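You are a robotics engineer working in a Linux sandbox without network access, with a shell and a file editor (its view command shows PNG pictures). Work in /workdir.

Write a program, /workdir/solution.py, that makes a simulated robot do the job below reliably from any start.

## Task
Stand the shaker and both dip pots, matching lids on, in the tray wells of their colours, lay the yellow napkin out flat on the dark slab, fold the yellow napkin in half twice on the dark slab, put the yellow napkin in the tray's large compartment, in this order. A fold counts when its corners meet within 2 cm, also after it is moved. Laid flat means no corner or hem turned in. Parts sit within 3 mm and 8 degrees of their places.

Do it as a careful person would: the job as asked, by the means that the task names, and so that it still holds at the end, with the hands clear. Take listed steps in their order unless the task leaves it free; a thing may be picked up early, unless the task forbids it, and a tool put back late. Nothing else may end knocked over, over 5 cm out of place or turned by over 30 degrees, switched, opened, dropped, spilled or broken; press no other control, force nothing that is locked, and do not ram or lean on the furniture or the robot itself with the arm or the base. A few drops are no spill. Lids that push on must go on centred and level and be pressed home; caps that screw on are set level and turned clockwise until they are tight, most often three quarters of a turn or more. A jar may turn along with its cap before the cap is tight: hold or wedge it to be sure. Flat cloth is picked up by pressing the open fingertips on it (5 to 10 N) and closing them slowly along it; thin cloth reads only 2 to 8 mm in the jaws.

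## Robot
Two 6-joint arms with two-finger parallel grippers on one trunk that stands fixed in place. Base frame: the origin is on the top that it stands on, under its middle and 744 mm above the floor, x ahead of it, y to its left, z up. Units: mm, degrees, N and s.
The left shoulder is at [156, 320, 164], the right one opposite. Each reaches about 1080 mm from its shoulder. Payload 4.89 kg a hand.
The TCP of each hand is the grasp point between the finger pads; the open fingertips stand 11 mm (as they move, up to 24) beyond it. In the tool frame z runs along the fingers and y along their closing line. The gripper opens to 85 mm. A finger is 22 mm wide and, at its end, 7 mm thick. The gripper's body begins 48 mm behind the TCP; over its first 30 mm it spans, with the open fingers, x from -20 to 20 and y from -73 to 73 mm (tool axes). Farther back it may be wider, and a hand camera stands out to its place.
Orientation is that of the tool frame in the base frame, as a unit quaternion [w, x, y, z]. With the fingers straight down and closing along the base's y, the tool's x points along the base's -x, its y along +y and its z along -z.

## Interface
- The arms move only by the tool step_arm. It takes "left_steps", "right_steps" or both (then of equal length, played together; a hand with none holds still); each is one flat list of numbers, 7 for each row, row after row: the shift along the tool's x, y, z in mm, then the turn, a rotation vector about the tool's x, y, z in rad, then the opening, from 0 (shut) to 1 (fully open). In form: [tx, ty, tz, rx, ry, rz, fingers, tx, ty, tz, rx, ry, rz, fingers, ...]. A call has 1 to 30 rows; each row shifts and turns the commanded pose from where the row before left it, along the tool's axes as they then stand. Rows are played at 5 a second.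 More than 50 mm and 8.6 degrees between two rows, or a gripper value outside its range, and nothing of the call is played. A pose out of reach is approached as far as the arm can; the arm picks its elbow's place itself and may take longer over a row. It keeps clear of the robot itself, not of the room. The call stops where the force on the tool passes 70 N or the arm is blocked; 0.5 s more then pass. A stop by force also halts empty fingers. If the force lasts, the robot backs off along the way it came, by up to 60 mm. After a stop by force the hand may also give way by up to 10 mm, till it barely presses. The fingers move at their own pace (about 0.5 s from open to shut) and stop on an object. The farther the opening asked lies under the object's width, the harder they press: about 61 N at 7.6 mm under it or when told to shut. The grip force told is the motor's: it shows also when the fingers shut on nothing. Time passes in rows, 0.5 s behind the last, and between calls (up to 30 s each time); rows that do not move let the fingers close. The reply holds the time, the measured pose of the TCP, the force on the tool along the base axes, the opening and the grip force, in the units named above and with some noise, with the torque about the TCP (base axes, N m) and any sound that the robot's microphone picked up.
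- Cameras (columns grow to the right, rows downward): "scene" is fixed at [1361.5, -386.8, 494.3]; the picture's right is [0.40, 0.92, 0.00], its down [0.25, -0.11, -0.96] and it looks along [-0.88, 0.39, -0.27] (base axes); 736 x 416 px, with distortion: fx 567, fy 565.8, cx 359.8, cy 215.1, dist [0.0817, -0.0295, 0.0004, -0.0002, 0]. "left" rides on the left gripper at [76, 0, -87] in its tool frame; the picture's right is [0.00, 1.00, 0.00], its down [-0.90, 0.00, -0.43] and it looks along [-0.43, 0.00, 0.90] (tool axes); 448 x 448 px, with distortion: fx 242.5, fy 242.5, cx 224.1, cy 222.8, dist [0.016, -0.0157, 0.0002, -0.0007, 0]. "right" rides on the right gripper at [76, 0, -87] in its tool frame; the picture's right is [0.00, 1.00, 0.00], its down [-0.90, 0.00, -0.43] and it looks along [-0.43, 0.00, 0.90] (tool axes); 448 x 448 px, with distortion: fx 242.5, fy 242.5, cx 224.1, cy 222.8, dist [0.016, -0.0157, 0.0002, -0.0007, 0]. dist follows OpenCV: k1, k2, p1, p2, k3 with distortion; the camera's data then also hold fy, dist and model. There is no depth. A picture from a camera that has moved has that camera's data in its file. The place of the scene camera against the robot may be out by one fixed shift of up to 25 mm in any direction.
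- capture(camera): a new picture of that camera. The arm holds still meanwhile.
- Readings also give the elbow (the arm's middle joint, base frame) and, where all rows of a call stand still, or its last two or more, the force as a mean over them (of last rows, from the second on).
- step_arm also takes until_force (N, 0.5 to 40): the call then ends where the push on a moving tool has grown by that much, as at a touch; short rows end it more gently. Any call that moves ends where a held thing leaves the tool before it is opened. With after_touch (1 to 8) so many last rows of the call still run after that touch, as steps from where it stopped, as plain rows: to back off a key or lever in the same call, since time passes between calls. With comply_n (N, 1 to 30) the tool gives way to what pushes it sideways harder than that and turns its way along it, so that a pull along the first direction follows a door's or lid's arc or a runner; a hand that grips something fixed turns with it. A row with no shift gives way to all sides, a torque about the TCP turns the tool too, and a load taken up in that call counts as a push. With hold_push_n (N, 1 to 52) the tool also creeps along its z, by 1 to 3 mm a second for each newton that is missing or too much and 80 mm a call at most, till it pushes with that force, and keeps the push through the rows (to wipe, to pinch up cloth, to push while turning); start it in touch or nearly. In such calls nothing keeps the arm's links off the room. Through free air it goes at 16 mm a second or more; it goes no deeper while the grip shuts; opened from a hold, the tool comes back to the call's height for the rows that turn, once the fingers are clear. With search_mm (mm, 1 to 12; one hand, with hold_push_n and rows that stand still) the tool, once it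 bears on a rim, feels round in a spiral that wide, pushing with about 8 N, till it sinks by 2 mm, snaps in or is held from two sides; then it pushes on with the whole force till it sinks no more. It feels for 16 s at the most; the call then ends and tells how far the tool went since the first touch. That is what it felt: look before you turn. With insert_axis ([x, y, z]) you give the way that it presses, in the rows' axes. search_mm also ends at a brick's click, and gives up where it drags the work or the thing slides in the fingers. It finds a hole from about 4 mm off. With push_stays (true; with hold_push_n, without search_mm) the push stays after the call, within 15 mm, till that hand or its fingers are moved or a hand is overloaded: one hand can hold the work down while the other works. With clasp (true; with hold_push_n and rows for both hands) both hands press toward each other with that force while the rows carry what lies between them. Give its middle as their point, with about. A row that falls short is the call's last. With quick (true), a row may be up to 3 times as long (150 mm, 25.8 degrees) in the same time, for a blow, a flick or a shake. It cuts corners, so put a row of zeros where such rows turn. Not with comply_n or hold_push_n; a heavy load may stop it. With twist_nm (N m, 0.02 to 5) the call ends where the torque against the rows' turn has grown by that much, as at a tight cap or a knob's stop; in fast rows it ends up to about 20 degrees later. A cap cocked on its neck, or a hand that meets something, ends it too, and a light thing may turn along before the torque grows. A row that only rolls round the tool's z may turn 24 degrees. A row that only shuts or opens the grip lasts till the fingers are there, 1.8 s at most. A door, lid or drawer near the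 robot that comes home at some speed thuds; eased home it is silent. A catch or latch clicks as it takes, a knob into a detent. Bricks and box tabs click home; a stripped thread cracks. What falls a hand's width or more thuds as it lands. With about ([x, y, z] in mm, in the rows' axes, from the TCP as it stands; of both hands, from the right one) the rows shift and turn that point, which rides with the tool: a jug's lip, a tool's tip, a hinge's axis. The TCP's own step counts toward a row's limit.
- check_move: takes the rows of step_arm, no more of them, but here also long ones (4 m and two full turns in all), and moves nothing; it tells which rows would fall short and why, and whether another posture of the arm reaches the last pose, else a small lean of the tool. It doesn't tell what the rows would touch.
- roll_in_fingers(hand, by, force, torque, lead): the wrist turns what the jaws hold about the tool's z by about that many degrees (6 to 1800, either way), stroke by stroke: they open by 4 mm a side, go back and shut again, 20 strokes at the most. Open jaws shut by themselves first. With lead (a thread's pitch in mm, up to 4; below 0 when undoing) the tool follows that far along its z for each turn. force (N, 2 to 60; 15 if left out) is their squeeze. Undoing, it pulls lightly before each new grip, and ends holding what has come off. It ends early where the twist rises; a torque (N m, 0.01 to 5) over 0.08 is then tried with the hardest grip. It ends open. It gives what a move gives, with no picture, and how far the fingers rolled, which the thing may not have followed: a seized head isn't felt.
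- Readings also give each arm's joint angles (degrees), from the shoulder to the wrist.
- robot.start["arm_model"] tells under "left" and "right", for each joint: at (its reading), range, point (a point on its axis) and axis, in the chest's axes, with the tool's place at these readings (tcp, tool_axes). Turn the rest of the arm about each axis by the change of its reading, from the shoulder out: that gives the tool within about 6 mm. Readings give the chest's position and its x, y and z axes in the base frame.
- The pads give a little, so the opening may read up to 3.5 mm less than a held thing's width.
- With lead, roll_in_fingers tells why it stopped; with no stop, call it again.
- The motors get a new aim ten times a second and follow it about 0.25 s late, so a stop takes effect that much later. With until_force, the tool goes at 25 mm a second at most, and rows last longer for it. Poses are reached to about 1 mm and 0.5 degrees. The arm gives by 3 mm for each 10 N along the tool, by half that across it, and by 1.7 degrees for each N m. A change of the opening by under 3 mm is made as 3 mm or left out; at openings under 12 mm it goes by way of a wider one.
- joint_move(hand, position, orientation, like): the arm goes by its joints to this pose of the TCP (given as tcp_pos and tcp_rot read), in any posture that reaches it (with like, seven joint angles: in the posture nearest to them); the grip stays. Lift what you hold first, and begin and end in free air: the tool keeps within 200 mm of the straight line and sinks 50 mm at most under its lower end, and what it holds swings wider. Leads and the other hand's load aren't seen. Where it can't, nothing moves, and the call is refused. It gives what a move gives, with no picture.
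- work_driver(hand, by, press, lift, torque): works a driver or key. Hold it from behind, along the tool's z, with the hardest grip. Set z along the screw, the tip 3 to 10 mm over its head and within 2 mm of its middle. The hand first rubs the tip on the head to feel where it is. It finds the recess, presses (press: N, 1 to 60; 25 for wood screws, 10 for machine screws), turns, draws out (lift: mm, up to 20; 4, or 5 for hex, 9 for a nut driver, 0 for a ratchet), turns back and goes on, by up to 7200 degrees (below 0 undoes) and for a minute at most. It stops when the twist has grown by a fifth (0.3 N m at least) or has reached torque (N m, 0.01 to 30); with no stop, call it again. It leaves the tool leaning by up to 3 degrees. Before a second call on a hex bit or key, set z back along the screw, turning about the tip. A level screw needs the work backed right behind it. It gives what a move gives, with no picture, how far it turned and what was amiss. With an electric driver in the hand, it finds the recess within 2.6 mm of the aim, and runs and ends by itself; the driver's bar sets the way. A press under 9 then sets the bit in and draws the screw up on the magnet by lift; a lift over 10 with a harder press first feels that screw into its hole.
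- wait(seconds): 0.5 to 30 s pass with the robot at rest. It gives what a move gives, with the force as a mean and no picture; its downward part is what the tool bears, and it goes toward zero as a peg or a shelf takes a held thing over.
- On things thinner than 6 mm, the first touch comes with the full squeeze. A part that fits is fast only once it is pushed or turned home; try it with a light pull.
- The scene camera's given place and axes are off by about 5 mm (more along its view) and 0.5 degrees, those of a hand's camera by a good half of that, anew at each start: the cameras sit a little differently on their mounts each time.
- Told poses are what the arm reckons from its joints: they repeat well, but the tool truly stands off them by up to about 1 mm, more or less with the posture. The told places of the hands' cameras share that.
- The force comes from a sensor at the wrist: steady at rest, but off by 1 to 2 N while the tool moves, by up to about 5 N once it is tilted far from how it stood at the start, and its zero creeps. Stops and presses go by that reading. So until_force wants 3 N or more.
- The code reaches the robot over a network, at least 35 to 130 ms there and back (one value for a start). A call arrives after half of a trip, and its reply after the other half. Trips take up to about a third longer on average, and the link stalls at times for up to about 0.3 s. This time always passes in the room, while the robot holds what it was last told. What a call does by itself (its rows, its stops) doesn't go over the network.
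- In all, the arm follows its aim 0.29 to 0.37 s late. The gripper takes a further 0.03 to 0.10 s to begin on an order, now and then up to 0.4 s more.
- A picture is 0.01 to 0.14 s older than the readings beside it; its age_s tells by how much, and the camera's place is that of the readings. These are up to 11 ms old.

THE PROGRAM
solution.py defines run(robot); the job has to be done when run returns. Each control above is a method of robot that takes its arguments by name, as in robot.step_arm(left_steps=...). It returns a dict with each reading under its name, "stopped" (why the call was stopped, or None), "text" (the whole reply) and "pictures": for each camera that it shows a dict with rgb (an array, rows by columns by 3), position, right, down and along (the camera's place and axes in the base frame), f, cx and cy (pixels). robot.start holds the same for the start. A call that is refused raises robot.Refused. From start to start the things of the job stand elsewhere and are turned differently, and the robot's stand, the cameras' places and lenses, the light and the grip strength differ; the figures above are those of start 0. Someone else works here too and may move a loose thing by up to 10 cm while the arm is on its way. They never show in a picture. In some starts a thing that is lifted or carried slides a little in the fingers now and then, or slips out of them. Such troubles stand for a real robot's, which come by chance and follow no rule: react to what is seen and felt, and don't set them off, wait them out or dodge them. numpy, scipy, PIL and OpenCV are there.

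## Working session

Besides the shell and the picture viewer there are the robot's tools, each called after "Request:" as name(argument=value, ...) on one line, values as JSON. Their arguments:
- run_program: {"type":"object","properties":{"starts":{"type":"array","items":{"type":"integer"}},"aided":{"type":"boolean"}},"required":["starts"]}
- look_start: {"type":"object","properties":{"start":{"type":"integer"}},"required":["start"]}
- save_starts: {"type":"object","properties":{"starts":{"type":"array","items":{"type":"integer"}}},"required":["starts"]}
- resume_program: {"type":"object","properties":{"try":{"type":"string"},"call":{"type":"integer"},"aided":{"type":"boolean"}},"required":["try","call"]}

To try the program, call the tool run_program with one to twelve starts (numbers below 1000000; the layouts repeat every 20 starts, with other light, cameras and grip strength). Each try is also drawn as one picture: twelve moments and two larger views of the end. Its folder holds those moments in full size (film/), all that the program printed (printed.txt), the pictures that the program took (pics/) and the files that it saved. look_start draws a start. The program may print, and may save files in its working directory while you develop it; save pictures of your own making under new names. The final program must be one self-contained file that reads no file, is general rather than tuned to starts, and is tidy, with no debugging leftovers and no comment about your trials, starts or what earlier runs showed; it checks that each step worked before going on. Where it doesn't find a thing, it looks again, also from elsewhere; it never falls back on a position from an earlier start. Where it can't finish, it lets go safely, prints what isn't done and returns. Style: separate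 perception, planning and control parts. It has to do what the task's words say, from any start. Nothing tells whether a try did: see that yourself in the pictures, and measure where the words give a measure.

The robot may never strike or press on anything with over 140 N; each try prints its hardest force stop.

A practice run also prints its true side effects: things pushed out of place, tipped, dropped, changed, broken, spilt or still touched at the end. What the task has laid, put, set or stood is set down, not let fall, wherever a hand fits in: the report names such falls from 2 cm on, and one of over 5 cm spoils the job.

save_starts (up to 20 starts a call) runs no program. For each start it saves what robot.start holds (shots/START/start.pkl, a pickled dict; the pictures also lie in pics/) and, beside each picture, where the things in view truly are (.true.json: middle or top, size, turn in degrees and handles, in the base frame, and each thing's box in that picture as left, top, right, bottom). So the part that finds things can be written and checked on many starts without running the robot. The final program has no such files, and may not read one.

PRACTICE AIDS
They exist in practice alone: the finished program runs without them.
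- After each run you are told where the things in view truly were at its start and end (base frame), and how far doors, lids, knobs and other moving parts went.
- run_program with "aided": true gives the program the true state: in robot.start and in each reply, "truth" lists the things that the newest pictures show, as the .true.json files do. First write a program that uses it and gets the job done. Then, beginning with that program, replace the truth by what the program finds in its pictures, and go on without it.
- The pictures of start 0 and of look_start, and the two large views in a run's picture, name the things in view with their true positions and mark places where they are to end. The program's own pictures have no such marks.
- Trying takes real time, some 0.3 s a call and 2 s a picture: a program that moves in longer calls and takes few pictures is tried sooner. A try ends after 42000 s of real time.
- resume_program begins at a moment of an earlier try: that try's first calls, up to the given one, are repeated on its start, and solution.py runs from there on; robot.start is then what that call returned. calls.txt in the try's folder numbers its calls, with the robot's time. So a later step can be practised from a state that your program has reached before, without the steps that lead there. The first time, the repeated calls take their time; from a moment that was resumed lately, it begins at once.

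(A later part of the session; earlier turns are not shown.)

```bash
cd /workdir && cat src/00_head.py src/45_drape.py
```

```text
"""Set a tasting tray: shaker and lidded dip pots into their wells, then the napkin, laid flat and folded twice.

Units are mm, degrees and N; places are in the robot's base frame. The parts of this file:
geometry, perception (pictures -> places), planning (places -> poses and paths),
control (paths -> robot calls) and the job itself.
"""
import functools
import itertools
import re
from collections import namedtuple

import cv2
import numpy as np
from scipy import ndimage, optimize
from scipy.spatial.transform import Rotation

HANDS = ("left", "right")
OTHER = {"left": "right", "right": "left"}
UP = np.array([0.0, 0.0, 1.0])
FULL_OPENING = 85.0


class Trouble(Exception):
    """A step did not work out."""


class NoWay(Trouble):
    """An arm has no clear way to a pose."""


# ======================================================================================
# Geometry
# ======================================================================================

Pose = namedtuple("Pose", "pos rot")
Capsules = namedtuple("Capsules", "starts ends radii")


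def first(findings):
    """The first finding that isn't None, else None."""
    return next((finding for finding in findings if finding is not None), None)


def unit(v):
    v = np.asarray(v, float)
    return v / (np.linalg.norm(v, axis=-1, keepdims=True) + 1e-12)


def dot(a, b):
    return (a * b).sum(-1)


def span(a, b):
    """Level distance between two places."""
    return float(np.hypot(a[0] - b[0], a[1] - b[1]))


def at_height(xy, z):
    return np.array([xy[0], xy[1], z], float)


def heading(degrees):
    return np.array([np.cos(np.radians(degrees)), np.sin(np.radians(degrees))])


def bearing(v):
    return float(np.degrees(np.arctan2(v[1], v[0])))


def left_of(v):
    return np.array([-v[1], v[0]])


def wrap(degrees, period=360.0):
    return (degrees + period / 2) % period - period / 2


def ramp(value, low, high):
    return np.clip((value - low) / (high - low), 0, 1)


def turn(axis, degrees):
    return Rotation.from_rotvec(np.radians(degrees) * unit(axis)).as_matrix()


def angle_between(rot_a, rot_b):
    return float(np.degrees(Rotation.from_matrix(rot_a.T @ rot_b).magnitude()))


def tool_rot(yaw=0.0, tilt=0.0):
    """Fingers down, closing across the heading `yaw`; `tilt` leans the hand toward that heading."""
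    return turn(UP, yaw) @ np.diag([-1.0, 1.0, -1.0]) @ turn([0, 1, 0], tilt)


def leaned(rot, toward, degrees):
    """The orientation `rot` with the back of the hand leaned toward a level direction."""
    return turn([-toward[1], toward[0], 0.0], degrees) @ rot


def between(a, b, t):
    swing = Rotation.from_matrix(a.rot.T @ b.rot).as_rotvec()
    return Pose(a.pos + (b.pos - a.pos) * t, a.rot @ Rotation.from_rotvec(swing * t).as_matrix())


def shifted(pose, by):
    return Pose(pose.pos + np.asarray(by, float), pose.rot)


def stack(poses):
    return Pose(np.array([pose.pos for pose in poses]), np.array([pose.rot for pose in poses]))


def segment_distance(a0, a1, b0, b1):
    """Shortest distance between two line segments; works on arrays of them."""
    da, db, r = a1 - a0, b1 - b0, a0 - b0
    aa, bb, ab = dot(da, da) + 1e-9, dot(db, db) + 1e-9, dot(da, db)
    ar, br = dot(da, r), dot(db, r)
    s = np.clip((ab * br - ar * bb) / (aa * bb - ab * ab + 1e-9), 0, 1)
    t = np.clip((ab * s + br) / bb, 0, 1)
    s = np.clip((ab * t - ar) / aa, 0, 1)
    return np.linalg.norm(r + da * s[..., None] - db * t[..., None], axis=-1)


def capsules(items):
    """Capsules from a list of (end, end, radius); the ends may be arrays of places."""
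    starts, ends, radii = zip(*items)
    return Capsules(np.stack(starts, -2).astype(float), np.stack(ends, -2).astype(float), np.array(radii, float))


def part(shapes, which):
    return Capsules(shapes.starts[..., which, :], shapes.ends[..., which, :], shapes.radii[which])


def joined(*shapes):
    return Capsules(*(np.concatenate(field) for field in zip(*filter(None, shapes))))


def gap(a, b):
    """Smallest gap between two sets of capsules."""
    distances = segment_distance(a.starts[..., :, None, :], a.ends[..., :, None, :],
                                 b.starts[..., None, :, :], b.ends[..., None, :, :])
    return (distances - a.radii[:, None] - b.radii).min((-2, -1))


def tip_reach(opening):
    """How far the fingertips stand beyond the TCP at an opening."""
    return np.interp(opening, [0, 12, 30, 43.3, 55.4, 68.5, 85.3], [23.7, 23.9, 23.3, 22, 19.7, 16.3, 10.5])




# ======================================================================================
# Planning: cloth
# ======================================================================================

# Two hands stand `half` to either side of the middle; 0 means one hand. The fingers close along the forward
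# heading, `yaw`. The middle is where they meet; open, they stand `ahead` of it. `hang` is the length of cloth
# that hangs under them once it is lifted. A hand with a forward `lean` scoops the cloth up at the table's edge;
# one without comes down on it from above.
Grasp = namedtuple("Grasp", "middle yaw half opening hang ahead lean", defaults=(0, 0))
Lay = namedtuple("Lay", "end yaw centre cost")  # where the grasp's middle and the cloth's end up; 0 is the best cost
Hold = namedtuple("Hold", "side turn tilt")  # one hand's side (1 is left), and its orientation against the heading


class Sheet(namedtuple("Sheet", "centre yaw length width folds crease skew", defaults=(0, 0, 0))):
    """The cloth as a rectangle.

    `yaw` points to the side that is to be scooped up next. The last crease lies on that side's left (1) or right (-1).
    The loose corners of the far side lie by `skew` farther to the left.
    """

    @classmethod
    def of(cls, napkin, yaw, side, folds=0, crease=0):
        """The sheet between a napkin's tips. The near side may droop, so the cloth's known `side` has a say."""
        yaw, (far, near) = napkin.ends(yaw)
        length = (side / max(folds, 1) + (near - far)[:, 0].mean()) / 2
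        centre = (far[:, 0].mean() + length / 2) * heading(yaw) + near[:, 1].mean() * heading(yaw + 90)
        return cls(centre, yaw, length, np.ptp(near[:, 1]), folds, crease, (far - near)[:, 1] @ (1 + crease, 1 - crease) / 2)

    @property
    def overhang(self):
        """How far the near side is to stick out over the table's edge; the fewer its layers, the sooner it droops."""
        return (24.0, 27.0, 28.0)[self.folds]

    def place(self, back, left):
        """The place so far behind the near side's middle, and to its left."""
        return self.centre + (self.length / 2 - back) * heading(self.yaw) + left * heading(self.yaw + 90)


class Move(namedtuple("Move", "grasp lay leans holds worth", defaults=(None, -np.inf))):
    """One move of the cloth. Its stances are rows of x, y, z, yaw, half, forward lean and opening (0 while holding)."""

    LEANS = ((0, 35), (0, 20), (0, 0))  # the choice of forward leans at the two ends of the laying, the best first
    RELEASE, AWAY = 30, (22, 26)  # the opening that lets go, and the step forward and up that follows
    PACE = 12

    def over_grasp(self, ahead, up, opening=0.0, lean=0.0, spread=0.0):
        middle, yaw, half = self.grasp[:3]
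        return [*middle + at_height(ahead * heading(yaw), up), yaw, half and half + spread, lean, opening]

    def over_end(self, ahead, up, opening=0.0, lean=0.0):
        yaw = self.grasp.yaw + wrap(self.lay.yaw - self.grasp.yaw)
        return [*self.lay.end + at_height(ahead * heading(yaw), up), yaw, max(self.grasp.half - 1.5, 0), lean, opening]

    def beyond_brink(self, out, up, opening):
        """The stance with the lower fingertip so far out from the table's edge."""
        lean = self.grasp.lean
        return self.over_grasp(np.sign(lean) * (out - opening / 2 * heading(lean)[0]), up, opening, lean)

    def reaching(self):
        _, _, _, opening, _, ahead, lean = self.grasp
        hover = self.over_grasp(ahead + lean / 2, TRAVEL_HEIGHT + 20, opening, spread=15)
        if lean:
            under = 17 - opening * abs(heading(lean)[1])
            return [hover, *(self.beyond_brink(*place, opening) for place in ((50, 30), (45, under), (8, under)))]
        return [hover, self.over_grasp(ahead, 45, opening), self.over_grasp(ahead, 5, opening)]

    def taking(self):
        if self.grasp.lean:
            return [self.beyond_brink(8, 2, self.grasp.opening), self.beyond_brink(2, 4, 9)]
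        return [self.over_grasp(0, 5, spread=-1.5), self.over_grasp(0, 25, spread=-1.5)]

    def leaving(self):
        (ahead, up), lean = self.AWAY, self.leans[1]
        return [self.over_end(0, 8, self.RELEASE, lean), self.over_end(ahead, 8 + up, self.RELEASE, lean)]

    def patting(self):
        return []

    def rising(self):
        return [self.over_end(20, TRAVEL_HEIGHT + 20, self.RELEASE)]

    def stances(self):
        begin, end, way = self.phases()
        return np.array([*begin, *way[1:-1], *end])

    def phases(self):
        """The stances of the move's beginning, of its end, and of the way from one to the other."""
        yield [*self.reaching(), *self.taking()]
        yield [*self.laying(), *self.leaving(), *self.patting(), *self.rising()]
        yield [self.taking()[-1], *self.carrying(), self.laying()[0]]

    def cloth_room(self, site):
        return np.inf

    @staticmethod
    def poses(stances, hold):
        """A hand's poses at stances, whose heights are those of the lowest corner of a fingertip."""
        stances = np.asarray(stances)
        rots = Rotation.from_euler("ZY", stances[:, [3, 5]], degrees=True).as_matrix() @ tool_rot(hold.turn, hold.tilt)
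        aside = hold.side * stances[:, 4] - 8 * np.sign(hold.turn * hold.tilt)
        raised = 11 * abs(rots[:, 2, 0]) + (7 + stances[:, 6] / 2) * abs(rots[:, 2, 1])
        tips = stances[:, :3] + np.c_[(aside * heading(stances[:, 3] + 90)).T, raised]
        return Pose(tips - tip_reach(stances[:, 6:]) * rots[..., 2], rots)

    def stations(self, stances):
        """Stances as stations for `Arms.glide`."""
        ways = [map(Pose, *self.poses(stances, hold)) for hold in self.holds.values()]
        return [{hand: (pose, stance[6]) if stance[6] else pose for hand, pose in zip(self.holds, poses)}
                for stance, *poses in zip(stances, *ways)]


class Drape(Move):
    """The cloth is lifted till it hangs, and laid down again in a forward sweep.

    It is lifted by LIFT before it travels, and arrives with its end CRUISE above the table. That end brushes the
    table for the length BRUSH while the hands sink by DIP, and is drawn on by DRAG while the rest is laid.
    """

    LIFT, CRUISE, BRUSH, DIP, DRAG = 180, 40, 110, 24, 25

    def carrying(self):
        hang, inward = self.grasp.hang, -np.sign(self.grasp.ahead + self.grasp.lean)
        lifted = self.over_grasp(inward * min(self.LIFT, hang) / 2, self.LIFT, spread=-1.5)
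        return np.linspace(lifted, np.add(self.laying()[0], [0, 0, self.CRUISE - 20, 0, 0, 0, 0]), 9)

    def laying(self):
        hang, (early, late) = self.grasp.hang, self.leans
        run = hang - self.DIP + self.DRAG + self.BRUSH
        return [self.over_end(-run - 10, hang + 20, lean=early), self.over_end(-run, hang + 2, lean=early),
                *np.linspace(self.over_end(self.BRUSH - run, hang - self.DIP, lean=early), self.over_end(-25, 23, lean=late), 3),
                self.over_end(0, 8, lean=late)]

    def cloth_room(self, site):
        """The room that the hanging cloth leaves to things on its way."""
        things = joined(TRUNK, site.obstacles(), None if isinstance(self, Stow) else site.tray_rims())
        stances = np.array([*self.carrying()[2:], *self.laying()])
        width = max(self.grasp.half + 22, 85) * np.c_[heading(stances[:, 3] + 90).T, np.zeros(len(stances))]
        drop = np.minimum(stances[:, 2:3] - self.lay.end[2], self.grasp.hang) * UP
        strips = [(stances[:, :3] + t * width, stances[:, :3] + t * width - drop, 6) for t in np.linspace(-1, 1, 9)]
        return gap(capsules(strips), things).min()


class Spread(Drape):
    LIFT, CRUISE, BRUSH, DIP, DRAG = 80, 60, 60, 30, 0
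    LEANS, AWAY, PACE = ((0, -25), (0, 0), (20, 0), (-20, -20)), (30, 2), 20


class Flatten(Spread):
    LEANS, AWAY = ((0, 30), (0, 15), (0, 0), (-20, -10)), (36, 8)


class Trail(Spread):
    LIFT, CRUISE, DRAG = 400, 90, 50


class Stow(Drape):
    LIFT, CRUISE, BRUSH, DIP, DRAG = 230, 100, 50, 24, 10
    LEANS, AWAY = ((0, 35), (0, 20), (20, 20), (0, 0)), (30, 22)
    PEEL = 0.85

    def carrying(self):
        """It is peeled off the table, so that the raised part stands upright and can't sag to either side of the hand."""
        inward = -np.sign(self.grasp.lean) * self.PEEL
        return [*(self.over_grasp(inward * up, up) for up in (25, self.grasp.hang) if self.PEEL), *super().carrying()]


class Turnover(Move):
    """One end of the cloth is turned over onto the other, like a page."""

    LEANS, AWAY = ((0, 40), (0, 25), (0, 10), (-10, 0), (-20, -10)), (36, 8)
    RISE, ROUNDNESS = 0.82, 1.45  # the arc's height, as a share of the page's length; 1 is a triangle and 2 an ellipse

    def over_end(self, ahead, up, opening=0.0, lean=0.0):
        """The flatter the hands end, the farther on the hem comes to lie."""
        return super().over_end(ahead + 0.13 * (self.leans[1] - 21), up, opening, lean)

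    def carrying(self):
        angles = np.linspace(0, 180, 13)[1:-1]
        back, up = heading(angles) / np.linalg.norm(heading(angles), self.ROUNDNESS, axis=0)
        start, end = np.array([self.over_grasp(0, 8), self.over_end(0, 8)])
        arc = (start + end + back[:, None] * (start - end)) / 2
        arc[:, 2] += self.RISE * self.grasp.hang * up
        arc[:, 5] = np.interp(angles, (0, 60, 120, 180), (self.grasp.lean, self.leans[0], *self.leans))
        return arc

    def laying(self):
        return [self.over_end(0, 8, lean=self.leans[1])]

    def patting(self):
        """The way down onto the hem, which the fingers have bent up, and back."""
        return [self.over_end(12, up, 14) for up in (35, 5, 25)]


class Slide(Move):
    """The fingertips rest on the cloth and draw it over the table."""

    LEANS, PACE = ((0, 0),), 6

    def taking(self):
        return self.reaching()[-1:]

    def carrying(self):
        start, end = np.array(self.taking() + self.laying())
        swing, way = end[3] - start[3], np.linspace(start, end, 7)
        for stance, share in zip(way, np.linspace(0, 1, 7)):
            chord = share * np.sinc(share * swing / 360) / np.sinc(swing / 360) * (end - start)[:3]
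            stance[:3] = start[:3] + turn(UP, (share - 1) * swing / 2) @ chord
        return way

    def laying(self):
        return [self.over_end(0, 5, self.grasp.opening)]

    def leaving(self):
        return []

    def rising(self):
        return [self.over_end(0, up, self.grasp.opening) for up in (15, 45, TRAVEL_HEIGHT + 20)]


class ClothPlanner:
    """Chooses where the napkin is gripped and laid, and with which hands in which postures."""

    ENOUGH = 16.0
    HEM_DEPTH, TIP_OPENING = 36.5, 38.0
    SCOOP_LEANS, HEM_INSET, FOLD_INSETS, TIP_INSET = (55, 40, 30), 22.0, (20.0, 14.0), 60.0
    CORNER_INSET = 54.0

    def __init__(self, planner):
        self.planner, self.site = planner, planner.site

    def trailing(self, napkin, side, way):
        """The move that pinches up the top layer near the tip that lies some way, so that the napkin falls open."""
        ways = {way: 0.1 * abs(wrap(way - 90)) for way in range(0, 360, 45)}
        hang = np.sqrt(2) * side - self.TIP_INSET
        for place, yaw in napkin.tips(way, self.TIP_INSET):
            grasps = [Grasp(self.site.ground(place), yaw + off, 0, self.TIP_OPENING, hang) for off in (0, 180)]
            trail = self._choose(Trail, grasps, self._lays(side, 0, side / 2, ways, self._near(45)))
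            if trail:
                return trail
        return None

    def spreading(self, napkin, side):
        """The move that pinches the napkin up along a stretch of hem that ends in a corner.

        It is laid down so that the other hem from that corner faces the table's front edge.
        """
        edges = [edge for edge in napkin.edges(50) if 0.4 * side < span(edge.start, edge.end) < 1.08 * side and edge.square.any()]
        for edge in sorted(edges, key=lambda edge: -span(edge.start, edge.end) - 200 * edge.square.sum()):
            along = unit(edge.end - edge.start)
            insets = [np.interp(span(edge.start, edge.end), (200, 280), (32 if square else 13, 48)) for square in edge.square]
            ends = edge.start + insets[0] * along, edge.end - insets[1] * along
            grasp = self._edge_grasp(np.mean(ends, axis=0), bearing(along) - 90, span(*ends) / 2, self.HEM_DEPTH, side)
            ways = {way + off: 0.25 * abs(off) for way in np.array([90, -90])[edge.square] for off in range(-40, 41, 10)}
            spread = self._choose(Spread, [grasp], self._lays(side, side / 2, side / 2 - self.HEM_DEPTH, ways, self._near(45)))
            if spread:
                return spread
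        return None

    def flattening(self, sheet):
        """The move that scoops the napkin up by both corners of a hem and lays it out, if it can with the same face up."""
        middle, side = self._on_brink(sheet.centre, sheet.yaw), sheet.length
        ways = {way + off: 0.3 * abs(off) + 0.05 * abs(way - 180) for way in (0, 90, 180, 270) for off in (0, 5, -5)}
        lays = self._lays(side, side, side / 2 - sheet.overhang, ways, self._near(12))
        return first(self._choose(Flatten, self._scoops(middle, face, sheet.width / 2 - self.HEM_INSET, side - sheet.overhang), lays)
                     for face in (1, -1))

    def folding(self, sheet):
        """The move that turns the side that sticks out over onto the opposite one."""
        hinge = self.site.ground(sheet.centre)
        middle, ahead = self._on_brink(hinge, sheet.yaw), at_height(heading(sheet.yaw), 0)
        grasps = self._scoops(middle, -1, sheet.width / 2 - self.FOLD_INSETS[sheet.folds], span(middle, hinge))
        end = 2 * hinge - middle + sheet.skew * np.cross(UP, ahead)
        return self._choose(Turnover, grasps, [Lay(end, 2 * sheet.yaw - grasps[0].yaw, hinge - sheet.length / 4 * ahead, 0)])

    def stowing(self, sheet):
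        """The move that takes the folded napkin by its four hems and lays it in the tray.

        It is held nearer to the loose corners than to the crease, which is stiffer, so that neither side flops over.
        """
        (centre, yaw, _), hang = self.site.tray.compartment, sheet.length - sheet.overhang
        aside = sheet.crease * (self.CORNER_INSET - sheet.width / 2)
        middle = self._on_brink(sheet.place(0, aside), sheet.yaw)
        return self._choose_among(Stow, [
            (grasp, Lay(centre + turn(UP, way) @ [hang - sheet.length / 2, face * aside, 0], way, centre, 0))
            for face in (1, -1) for grasp in self._scoops(middle, face, 0, hang) for way in yaw + np.arange(0, 360, 90)])

    def part_at_brink(self, napkin, side):
        """The sheet behind the stretch of cloth that lies across the table's front edge; its width may be 0."""
        yaw = self.site.slab.yaw
        place = self._on_brink(napkin.centre, yaw)[:2] + 3 * heading(yaw)
        right, left = napkin.chord(place, heading(yaw + 90))
        return Sheet(place + (left + right) / 2 * heading(yaw + 90), yaw, side, left - right)

    def sticks_out(self, sheet):
        """Whether a sheet's side sticks out over the table's front edge as far as a scoop needs."""
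        slab = self.site.slab
        ends = np.array([sheet.place(sheet.overhang, share * sheet.width) for share in (-0.4, 0.4)])
        return abs((ends - slab.centre[:2]) @ heading(slab.yaw) - self.site.brink).max() < 13

    def sliding(self, sheets, then):
        """The move that slides the cloth till the side of one of some sheets sticks out. `then` plans the move to follow."""
        return self._choose_among(Slide, [option for sheet in sheets for option in self._slides(sheet, then)])

    def drawing(self, napkin, goal):
        """The move by which one hand draws the napkin, as it lies, till its middle is on a place."""
        way = goal[:2] - napkin.centre
        place = self.site.ground(napkin.centre + max(napkin.chord(napkin.centre, unit(way))[1] - 55, 0) * unit(way))
        grasp = Grasp(place, bearing(way) + 90, 0, 64, 0)
        return self._choose(Slide, [grasp], [Lay(place + at_height(way, 0), grasp.yaw, self.site.ground(goal), 0)])

    def _slides(self, sheet, then):
        """The (grasp, lay) pairs that bring a sheet to the table's edge. While it turns, it should trail behind its crease."""
        slab, grasp, ample = self.site.slab, self._press(sheet), sheet._replace(length=sheet.length + 10 * (sheet.folds == 1))
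        swing = wrap(slab.yaw - sheet.yaw)
        offset = turn(UP, swing) @ at_height(grasp.middle[:2] - sheet.centre, 0)
        drawn = (grasp.middle - offset - slab.centre) @ slab.axes()[:, 1] + sheet.crease * sheet.length * abs(swing) / 180
        for aside in (-140, -100, -75, -50, -25, 0, 25, 50, 75, 100, 140):
            goal = self._at_brink(sheet, drawn + aside)
            following = abs(swing) < 135 and abs(drawn + aside) + sheet.width / 2 < slab.half and then(self._at_brink(ample, drawn + aside))
            if following:
                centre, pushed = at_height(goal.centre, self.site.level), max(-sheet.crease * aside, 0)
                yield grasp, Lay(centre + offset, grasp.yaw + swing, centre, 0.15 * abs(aside) + 0.3 * pushed - following.worth)

    def _press(self, sheet):
        """Where fingertips rest to slide a sheet: behind its hem, or on its crease, where the layers can't shift."""
        back, crease = sheet.overhang + 22, sheet.crease * (sheet.width / 2 - 8 - 6 * sheet.folds)
        place, yaw, half, opening = ((sheet.place(back, 0), 0, sheet.width / 2 - 30, 10),
                                     (sheet.place(sheet.length / 2, crease), 90 * sheet.crease, sheet.length / 2 - back, 10),
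                                     (sheet.place(back + 26, crease), 0, 0, 64))[sheet.folds]
        return Grasp(self.site.ground(place), sheet.yaw + yaw, half, opening, 0)

    def _at_brink(self, sheet, left):
        """A sheet as it lies with its side sticking out, so far to the left of the slab's middle."""
        slab = self.site.slab
        centre = slab.centre + slab.axes() @ [self.site.brink + sheet.overhang - sheet.length / 2, left, 0]
        return sheet._replace(centre=centre[:2], yaw=slab.yaw)

    def _scoops(self, middle, face, half, hang):
        """Grasps at the table's front edge, heading outward (face 1) or inward (-1)."""
        return [Grasp(middle, self.site.slab.yaw + 90 - 90 * face, half, FULL_OPENING, hang, lean=face * lean) for lean in self.SCOOP_LEANS]

    def _on_brink(self, place, yaw):
        """Where the line from a place along a heading crosses the table's front edge."""
        slab = self.site.slab
        way = (self.site.brink - (place[:2] - slab.centre[:2]) @ heading(slab.yaw)) / heading(yaw - slab.yaw)[0]
        return at_height(place[:2] + way * heading(yaw), self.site.level)

    def _edge_grasp(self, place, yaw, half, depth, length):
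        """One finger pins the cloth at a depth from its edge, and the other pushes the edge up to it."""
        opening = depth + 8
        return Grasp(self.site.ground(place - depth * heading(yaw)), yaw, half, opening, length - depth, ahead=opening / 2)

    @staticmethod
    def _near(best):
        """Places round one that lies so far ahead of the slab's middle, with their costs."""
        return {(best + ahead, left): 0.12 * np.hypot(ahead, left) for ahead in (0, 12, 24) for left in (0, 28, -28, 40, -40)}

    def _lays(self, depth, width, lead, ways, places):
        """Lays that leave a cloth of this size on the slab, its middle `lead` behind the hands.

        `ways` and `places` hold headings and places in the slab's frame, with their costs.
        """
        slab, lays = self.site.slab, []
        corners = np.array(list(itertools.product((-depth / 2, depth / 2), (-width / 2, width / 2), [0])))
        for way, place in itertools.product(ways, places):
            centre, axes = slab.centre + slab.axes() @ at_height(place, 0), turn(UP, slab.yaw + way)
            if slab.beyond(centre + corners @ axes.T).max() < -4:
                lays.append(Lay(centre + lead * axes[:, 0], slab.yaw + way, centre, ways[way] + places[place]))
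        return lays

    def _choose(self, kind, grasps, lays):
        return self._choose_among(kind, itertools.product(grasps, lays))

    def _choose_among(self, kind, options):
        """The best move of a kind with one of some (grasp, lay) pairs; None if there is none."""
        moves = [(lay.cost + 0.04 * abs(wrap(lay.yaw - grasp.yaw)) + 6 * rank - 0.6 * abs(grasp.lean), kind(grasp, lay, leans))
                 for (grasp, lay), (rank, leans) in itertools.product(options, enumerate(kind.LEANS))]
        best, most = None, -np.inf
        for cost, move in sorted(moves, key=lambda option: option[0]):
            if most > self.ENOUGH - cost - 6:
                break
            for hands in (HANDS, HANDS[::-1]) if move.grasp.half else zip(HANDS):
                worths = np.inf
                for phase in move.phases():
                    worths = np.minimum(worths, self._worths(hands, tuple(map(tuple, np.round(phase, 1)))) - cost)
                    if worths.max() <= most:
                        break
                if worths.max() > most and move.cloth_room(self.site) > 0:
                    choice, most = np.unravel_index(worths.argmax(), worths.shape), worths.max()
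                    best = move._replace(holds={hand: self._holds(hands, hand)[index] for hand, index in zip(hands, choice)}, worth=most)
        return best

    @staticmethod
    def _holds(hands, hand):
        """The holds that one of some hands, listed from left to right, can choose from."""
        return [Hold(len(hands) - 1 - 2 * hands.index(hand), *way) for way in itertools.product((90, -90), (0, 15, -15, 30, -30))]

    @functools.lru_cache(maxsize=9999)
    def _worths(self, hands, stances):
        """How well hands get through stances, with an axis for each hand's holds; minus infinity where they don't."""
        openings, rooms, links, costs = np.array(stances)[:, 6], [], [], []
        for hand in hands:
            holds = self._holds(hands, hand)
            postures = arm_joints(hand, stack([Move.poses(stances, hold) for hold in holds]))
            room = self.planner.room(hand, postures, openings, things=joined(self.site.obstacles(), self.site.tray_rims())).min(-1)
            room[(abs(np.diff(postures, axis=1)) > 100).any((1, 2))] = 0
            if len(hands) == 1 and room.max() > 1:
                room[room > 1] = np.minimum(room[room > 1], self.planner.room_from_resting(hand, postures[room > 1]))
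            rooms.append(room)
            links.append([arm_shape(hand, row, openings)[1] if free > 1 else None for row, free in zip(postures, room)])
            costs.append([(hold.tilt / 10) ** 2 for hold in holds])
        room = functools.reduce(np.minimum.outer, rooms)
        for a, b in np.argwhere(room > 1) if len(hands) == 2 else ():
            room[a, b] = min(room[a, b], mutual_room(links[0][a], links[1][b]).min(), stand_room(links[1][b], links[0][a]).min())
        return np.where(room > 1, np.minimum(room, self.ENOUGH), -np.inf) - functools.reduce(np.add.outer, np.array(costs))
```

```bash
cd /workdir && cat src/50_control.py src/52_draping.py
```

```text
# ======================================================================================
# Control
# ======================================================================================

def pose_of(stop):
    """A hand's part of a station is a pose, or a pose with an opening."""
    return stop if isinstance(stop, Pose) else stop[0]


class Arms:
    """Turns poses in the base frame into the robot's relative steps, and keeps its latest readings."""

    MAX_ROWS = 30
    GIVE = 0.22  # mm by which a hand on cloth yields to each newton
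    FELL_SHORT = "fell short"

    def __init__(self, robot, planner):
        self.robot = robot
        self.planner = planner
        self.readings = robot.start
        self.aim = {hand: self.pose(hand) for hand in HANDS}
        self.opening = {hand: 0.0 if self.readings[hand + "_grip_force"] > 5 else min(self.width(hand), FULL_OPENING)
                        for hand in HANDS}

    def pose(self, hand):
        w, x, y, z = self.readings[hand + "_tcp_rot"]
        return Pose(np.array(self.readings[hand + "_tcp_pos"], float), Rotation.from_quat([x, y, z, w]).as_matrix())

    def width(self, hand):
        return float(self.readings[hand + "_width"])

    def squeeze(self, hand):
        return float(self.readings[hand + "_grip_force"])

    def force(self, hand):
        return np.array(self.readings[hand + "_ft_force"], float)

    def joints(self, hand):
        reckoned = arm_joints(hand, self.aim[hand])
        return np.delete(self.readings[hand + "_joint angles"], 2) if np.isnan(reckoned).any() else reckoned

    def wait(self, seconds=0.5):
        self.readings = self.robot.wait(seconds=seconds)

    def picture(self, camera):
        return self.robot.capture(camera=camera)["pictures"][camera]

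    def _rows(self, hand, path):
        rows, last = [], self.aim[hand]
        for pose, opening in path:
            rows += [*(last.rot.T @ (pose.pos - last.pos)), *Rotation.from_matrix(last.rot.T @ pose.rot).as_rotvec(),
                     np.clip(opening / FULL_OPENING, 0, 1)]
            last = pose
        return [float(value) for value in rows]

    def _rebase(self, hands, trust):
        for hand in hands:
            self.aim[hand] = between(self.aim[hand], self.pose(hand), trust)

    def _astray(self, hand):
        pose, aim = self.pose(hand), self.aim[hand]
        slack = 0.5 * np.linalg.norm(self.force(hand))
        return np.linalg.norm(pose.pos - aim.pos) > 7 + slack or angle_between(pose.rot, aim.rot) > 3 + slack / 2

    def play(self, paths, **options):
        """Plays one (pose, opening) a row for each hand. Returns why it stopped early, or None."""
        for start in range(0, len(next(iter(paths.values()))), self.MAX_ROWS):
            parts = {hand: path[start:start + self.MAX_ROWS] for hand, path in paths.items()}
            steps = {hand + "_steps": self._rows(hand, part) for hand, part in parts.items()}
            self.readings = self.robot.step_arm(**steps, **options)
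            stopped = self.readings["stopped"]
            for hand, part in parts.items():
                self.aim[hand], self.opening[hand] = part[-1]
            if not stopped and not options and any(map(self._astray, parts)):
                self.wait()
                stopped = self.FELL_SHORT if any(map(self._astray, parts)) else None
            if stopped or options:
                self._rebase(parts, 1.0)
            if stopped:
                return stopped
        return None

    def glide(self, *stations, step=45.0, gradual=False, **options):
        """Straight moves through stations, each {hand: pose} or {hand: (pose, opening)}, at `step` mm a row.

        The fingers take a new opening at once, or `gradual`ly along the way.
        """
        now = {hand: (self.aim[hand], self.opening[hand]) for station in stations for hand in station}
        paths = {hand: [] for hand in now}
        for station in stations:
            goal = {**now, **{hand: (to, now[hand][1]) if isinstance(to, Pose) else to for hand, to in station.items()}}
            rows = int(np.ceil(max(max(np.linalg.norm(goal[hand][0].pos - now[hand][0].pos) / step,
                                       angle_between(goal[hand][0].rot, now[hand][0].rot) / 8.0, 1) for hand in now)))
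            for hand in now:
                (start, was), (end, opening) = now[hand], goal[hand]
                paths[hand] += [(between(start, end, share), opening + gradual * (1 - share) * (was - opening))
                                for share in np.linspace(0, 1, rows + 1)[1:]]
            now = goal
        return self.play(paths, **options)

    def move(self, *stations, **how):
        """A glide through free air, where a stop is trouble."""
        stopped = self.glide(*stations, **how)
        if stopped:
            raise (NoWay if stopped == self.FELL_SHORT else Trouble)("a move " + stopped)
        self._rebase(stations[-1], 0.5)

    def grip(self, openings):
        return self.play({hand: [(self.aim[hand], opening)] * 2 for hand, opening in openings.items()})

    def touch(self, hand, depth, force=3.0, step=3.0):
        """Goes straight down till the tool meets something. Returns whether it did."""
        return bool(self.glide({hand: shifted(self.aim[hand], -depth * UP)}, step=step, until_force=force))

    def press(self, hands, force):
        """Lowers hands from just over the table till each bears on it with this force, or a little more."""
        self.wait()
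        free = {hand: self.force(hand)[2] for hand in hands}
        for _ in range(14):
            missing = {hand: force - self.force(hand)[2] + free[hand] for hand in hands}
            downs = {hand: 0 if -4 < lack < 1 else 1.5 if lack > force - 0.5 else self.GIVE * lack for hand, lack in missing.items()}
            if not any(downs.values()):
                return
            self.play({hand: [(shifted(self.aim[hand], -down * UP), self.opening[hand])] * 3 for hand, down in downs.items()})

    def rise(self, *hands):
        """Lifts hands straight up to the height for travel."""
        top = self.planner.site.level + TRAVEL_HEIGHT + 30
        low = {hand: shifted(self.aim[hand], (top - self.aim[hand].pos[2]) * UP)
               for hand in hands if self.aim[hand].pos[2] < top - 20}
        if low:
            self.glide(low)

    def let_go(self):
        """Sets down whatever the hands still hold, opens them and lifts them clear."""
        for hand in HANDS:
            if self.width(hand) > max(self.opening[hand] + 3, 8):
                self.touch(hand, self.aim[hand].pos[2] - self.planner.site.level - 20, force=5, step=5)
        pinching = {hand: shifted(aim, (self.planner.site.level + 40 - aim.pos[2]) * UP)
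                    for hand, aim in self.aim.items() if self.width(hand) < 8}
        if pinching:
            self.glide(pinching, step=5, until_force=5)
        self.grip({hand: min(self.width(hand) + 20, FULL_OPENING) for hand in HANDS})
        self.rise(*HANDS)
        self.grip({hand: FULL_OPENING for hand in HANDS})

    def _swing(self, hand, goal):
        """Takes an arm to a posture by a clear way, and back if it falls short. Returns whether it got there."""
        if abs(goal - self.joints(hand)).max() < 0.05:
            return True
        route = self.planner.route(hand, self.joints(hand), goal, self.joints(OTHER[hand]))
        if route is None:
            return False
        fine = np.vstack([np.linspace(a, b, int(abs(b - a).max() * 3) + 2) for a, b in zip(route, route[1:])])
        poses, path = [Pose(*pose) for pose in zip(*arm_shape(hand, fine)[0])], [self.aim[hand]]
        for pose, following in zip(poses, poses[1:]):
            if np.linalg.norm(following.pos - path[-1].pos) > 47 or angle_between(following.rot, path[-1].rot) > 7.9:
                path.append(pose)
        try:
            self.move(*[{hand: pose} for pose in path[1:] + poses[-1:] * 3], step=49)
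        except NoWay:
            self.planner.unreached.append((hand, self.joints(hand)))
            passed = np.argmin([np.linalg.norm(pose.pos - self.aim[hand].pos) + angle_between(pose.rot, self.aim[hand].rot) for pose in path])
            self.glide(*[{hand: pose} for pose in path[:max(passed, 1)][::-1]])
            return False
        return True

    def make_way(self, hand, poses, cone):
        """Moves the other arm out of the way of poses that this hand is to take, and out of its camera's cone."""
        other = OTHER[hand]
        work = arm_joints(hand, stack(poses))
        work = np.vstack([np.linspace(self.joints(hand), work[0], 6), work])
        self.rise(*HANDS)
        self._swing(other, self.planner.best_rest(other, self.joints(other), work, cone))

    def travel(self, station, then=(), cone=None):
        """Takes the hands of a station to their raised poses, and makes sure that they can go on through others."""
        leader = next(iter(station))
        paths = {hand: [(to[hand], 0) if isinstance(to[hand], Pose) else to[hand] for to in then] for hand in station}
        self.make_way(leader, [station[leader], *(pose for pose, _ in paths[leader])], cone)
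        for hand, pose in station.items():
            if not self._swing(hand, arm_joints(hand, pose)):
                self._give_up(hand, pose)
        if then:
            steps = {hand + "_steps": self._rows(hand, path) for hand, path in paths.items()}
            short = re.search(r"(left|right) hand would fall short: rows? (\d+)", self.robot.check_move(**steps)["text"])
            if short:
                self._give_up(short[1], paths[short[1]][int(short[2]) - 1][0])

    def _give_up(self, hand, pose):
        self.planner.unreached.append((hand, arm_joints(hand, pose)))
        raise NoWay("no clear way for the %s arm" % hand)


class Draping:
    """Plays the moves of the cloth."""

    SLIDING_PRESSES, PRESSES = {1: 9.0, 2: 6.0}, (6.0, 8.0, 10.0)
    GENTLE_OPENING, LEAST_WIDTH, LEAST_SQUEEZE = 2.0, 1.0, 4.0

    def __init__(self, arms):
        self.arms = arms

    def run(self, move, done):
        """Plays a whole move, and calls `done` with it once the cloth lies. Returns whether the fingers got hold of it."""
        arms, reach = self.arms, move.stations(move.reaching())
        hover, *later = move.stations(move.stances())
        arms.travel({hand: pose for hand, (pose, _) in hover.items()}, later)
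        arms.move(*reach, step=25)
        held = (self.slide if isinstance(move, Slide) else self.carry)(move)
        if held:
            done(move)
            self.leave(move)
        else:
            self.follow(reach[::-1], 20)
        arms.grip({hand: FULL_OPENING for hand in move.holds})
        return held

    def carry(self, move):
        """Takes the cloth up, lets it come to rest and lays it on its place."""
        if not (self.scoop if move.grasp.lean else self.take)(move):
            return False
        way, laying = move.stations(move.carrying()), move.stations(move.laying())
        if isinstance(move, Drape):
            self.follow(way, 30)
            self.secure(move.holds)
            way = laying[:1] * 4
        self.follow(way + laying, move.PACE)
        return True

    def slide(self, move):
        arms, way, press = self.arms, move.stations(move.carrying()), self.SLIDING_PRESSES[len(move.holds)]
        arms.press(move.holds, press)
        rises = {hand: (arms.aim[hand].pos[2] - pose.pos[2]) * UP for hand, (pose, _) in way[0].items()}
        self.follow([{hand: shifted(station[hand][0], rises[hand]) for hand in rises} for station in way], move.PACE, hold_push_n=press)
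        return True

    def leave(self, move):
        """Lets go of the cloth, pats it down where it was held and lifts the hands."""
        if move.leaving():
            opened, aside = move.stations(move.leaving())
            self.arms.glide(opened, opened, opened)
            self.follow([aside], 10)
        if move.patting():
            self.follow(move.stations(move.patting()), 6, gradual=True)
        self.follow(move.stations(move.rising()), 25, gradual=True)

    def scoop(self, move):
        """Closes the fingers round the cloth that sticks out over the table's edge. Returns whether all hold."""
        risen, closing = move.stations(move.taking())
        try:
            self.follow([risen], 5, until_force=10)
        except Trouble:
            self.arms.planner.site.brink += 3  # a finger has met the table from below
            return False
        self.follow([closing], 5, gradual=True)
        self.arms.grip({hand: 0 for hand in move.holds})
        return not self.empty(move)

    def empty(self, move):
        return [hand for hand in move.holds if self.arms.width(hand) < self.LEAST_WIDTH]

    def take(self, drape):
        """Pinches the cloth and raises it a little; a hand that comes up empty tries again. Returns whether all hold."""
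        arms, empty = self.arms, list(drape.holds)
        *_, ready, low, raised = drape.stations(drape.reaching() + drape.taking())
        for press in self.PRESSES:
            self.pinch(drape.grasp, empty, press)
            if not isinstance(drape, Trail):
                arms.grip({hand: 0 for hand in empty})
            self.follow([raised], 12)
            self.secure(drape.holds)
            empty = self.empty(drape)
            if not empty:
                return True
            arms.grip({hand: drape.grasp.opening for hand in empty})
            arms.glide({**low, **{hand: ready[hand] for hand in empty}}, step=10)
        arms.grip({hand: drape.grasp.opening for hand in drape.holds})
        return False

    def pinch(self, grasp, hands, press):
        """Presses the open fingertips on the cloth and closes them slowly along it, no harder than it takes."""
        arms = self.arms
        arms.press(hands, press)
        self.close(grasp, hands, self.GENTLE_OPENING)
        arms.glide({hand: shifted(arms.aim[hand], (2 + arms.GIVE * press) * UP) for hand in hands})
        self.secure(hands)

    def close(self, grasp, hands, goal):
        """Closes the fingers step by step, with their tips on one level."""
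        arms, start = self.arms, self.arms.opening[hands[0]]

        def closing(aim, opening):
            slide = at_height(grasp.ahead * (opening - start) / grasp.opening * heading(grasp.yaw), 0.7 * (opening < 9))
            return shifted(aim, slide - (tip_reach(opening) - tip_reach(start)) * aim.rot[:, 2]), opening

        openings = np.linspace(start, goal, int((start - goal) / 7) + 2)[1:]
        self.check(arms.play({hand: [closing(arms.aim[hand], opening) for opening in openings] for hand in hands}))

    def secure(self, hands):
        """Shuts those hands fully that don't feel the cloth."""
        loose = {hand: 0 for hand in hands if self.arms.squeeze(hand) < self.LEAST_SQUEEZE}
        if loose:
            self.arms.grip(loose)

    def follow(self, stations, step, **how):
        """Goes through stations, and goes on if a hand falters or the cloth leaves it; any other stop is trouble."""
        for tries_left in (4, 3, 2, 1, 0):
            stopped = self.arms.glide(*stations, step=step, **how)
            if not (stopped == Arms.FELL_SHORT and tries_left or self.check(stopped)):
                return
            distances = [sum(np.linalg.norm(pose_of(to).pos - self.arms.aim[hand].pos) for hand, to in station.items())
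                         for station in stations]
            stations = stations[-max(np.argmin(distances[::-1]), 1):]

    @staticmethod
    def check(stopped):
        """Returns whether a call ended because cloth left a hand; any other stop is trouble."""
        if stopped and "left the tool" not in stopped:
            raise Trouble("a move with the napkin " + stopped)
        return bool(stopped)
```

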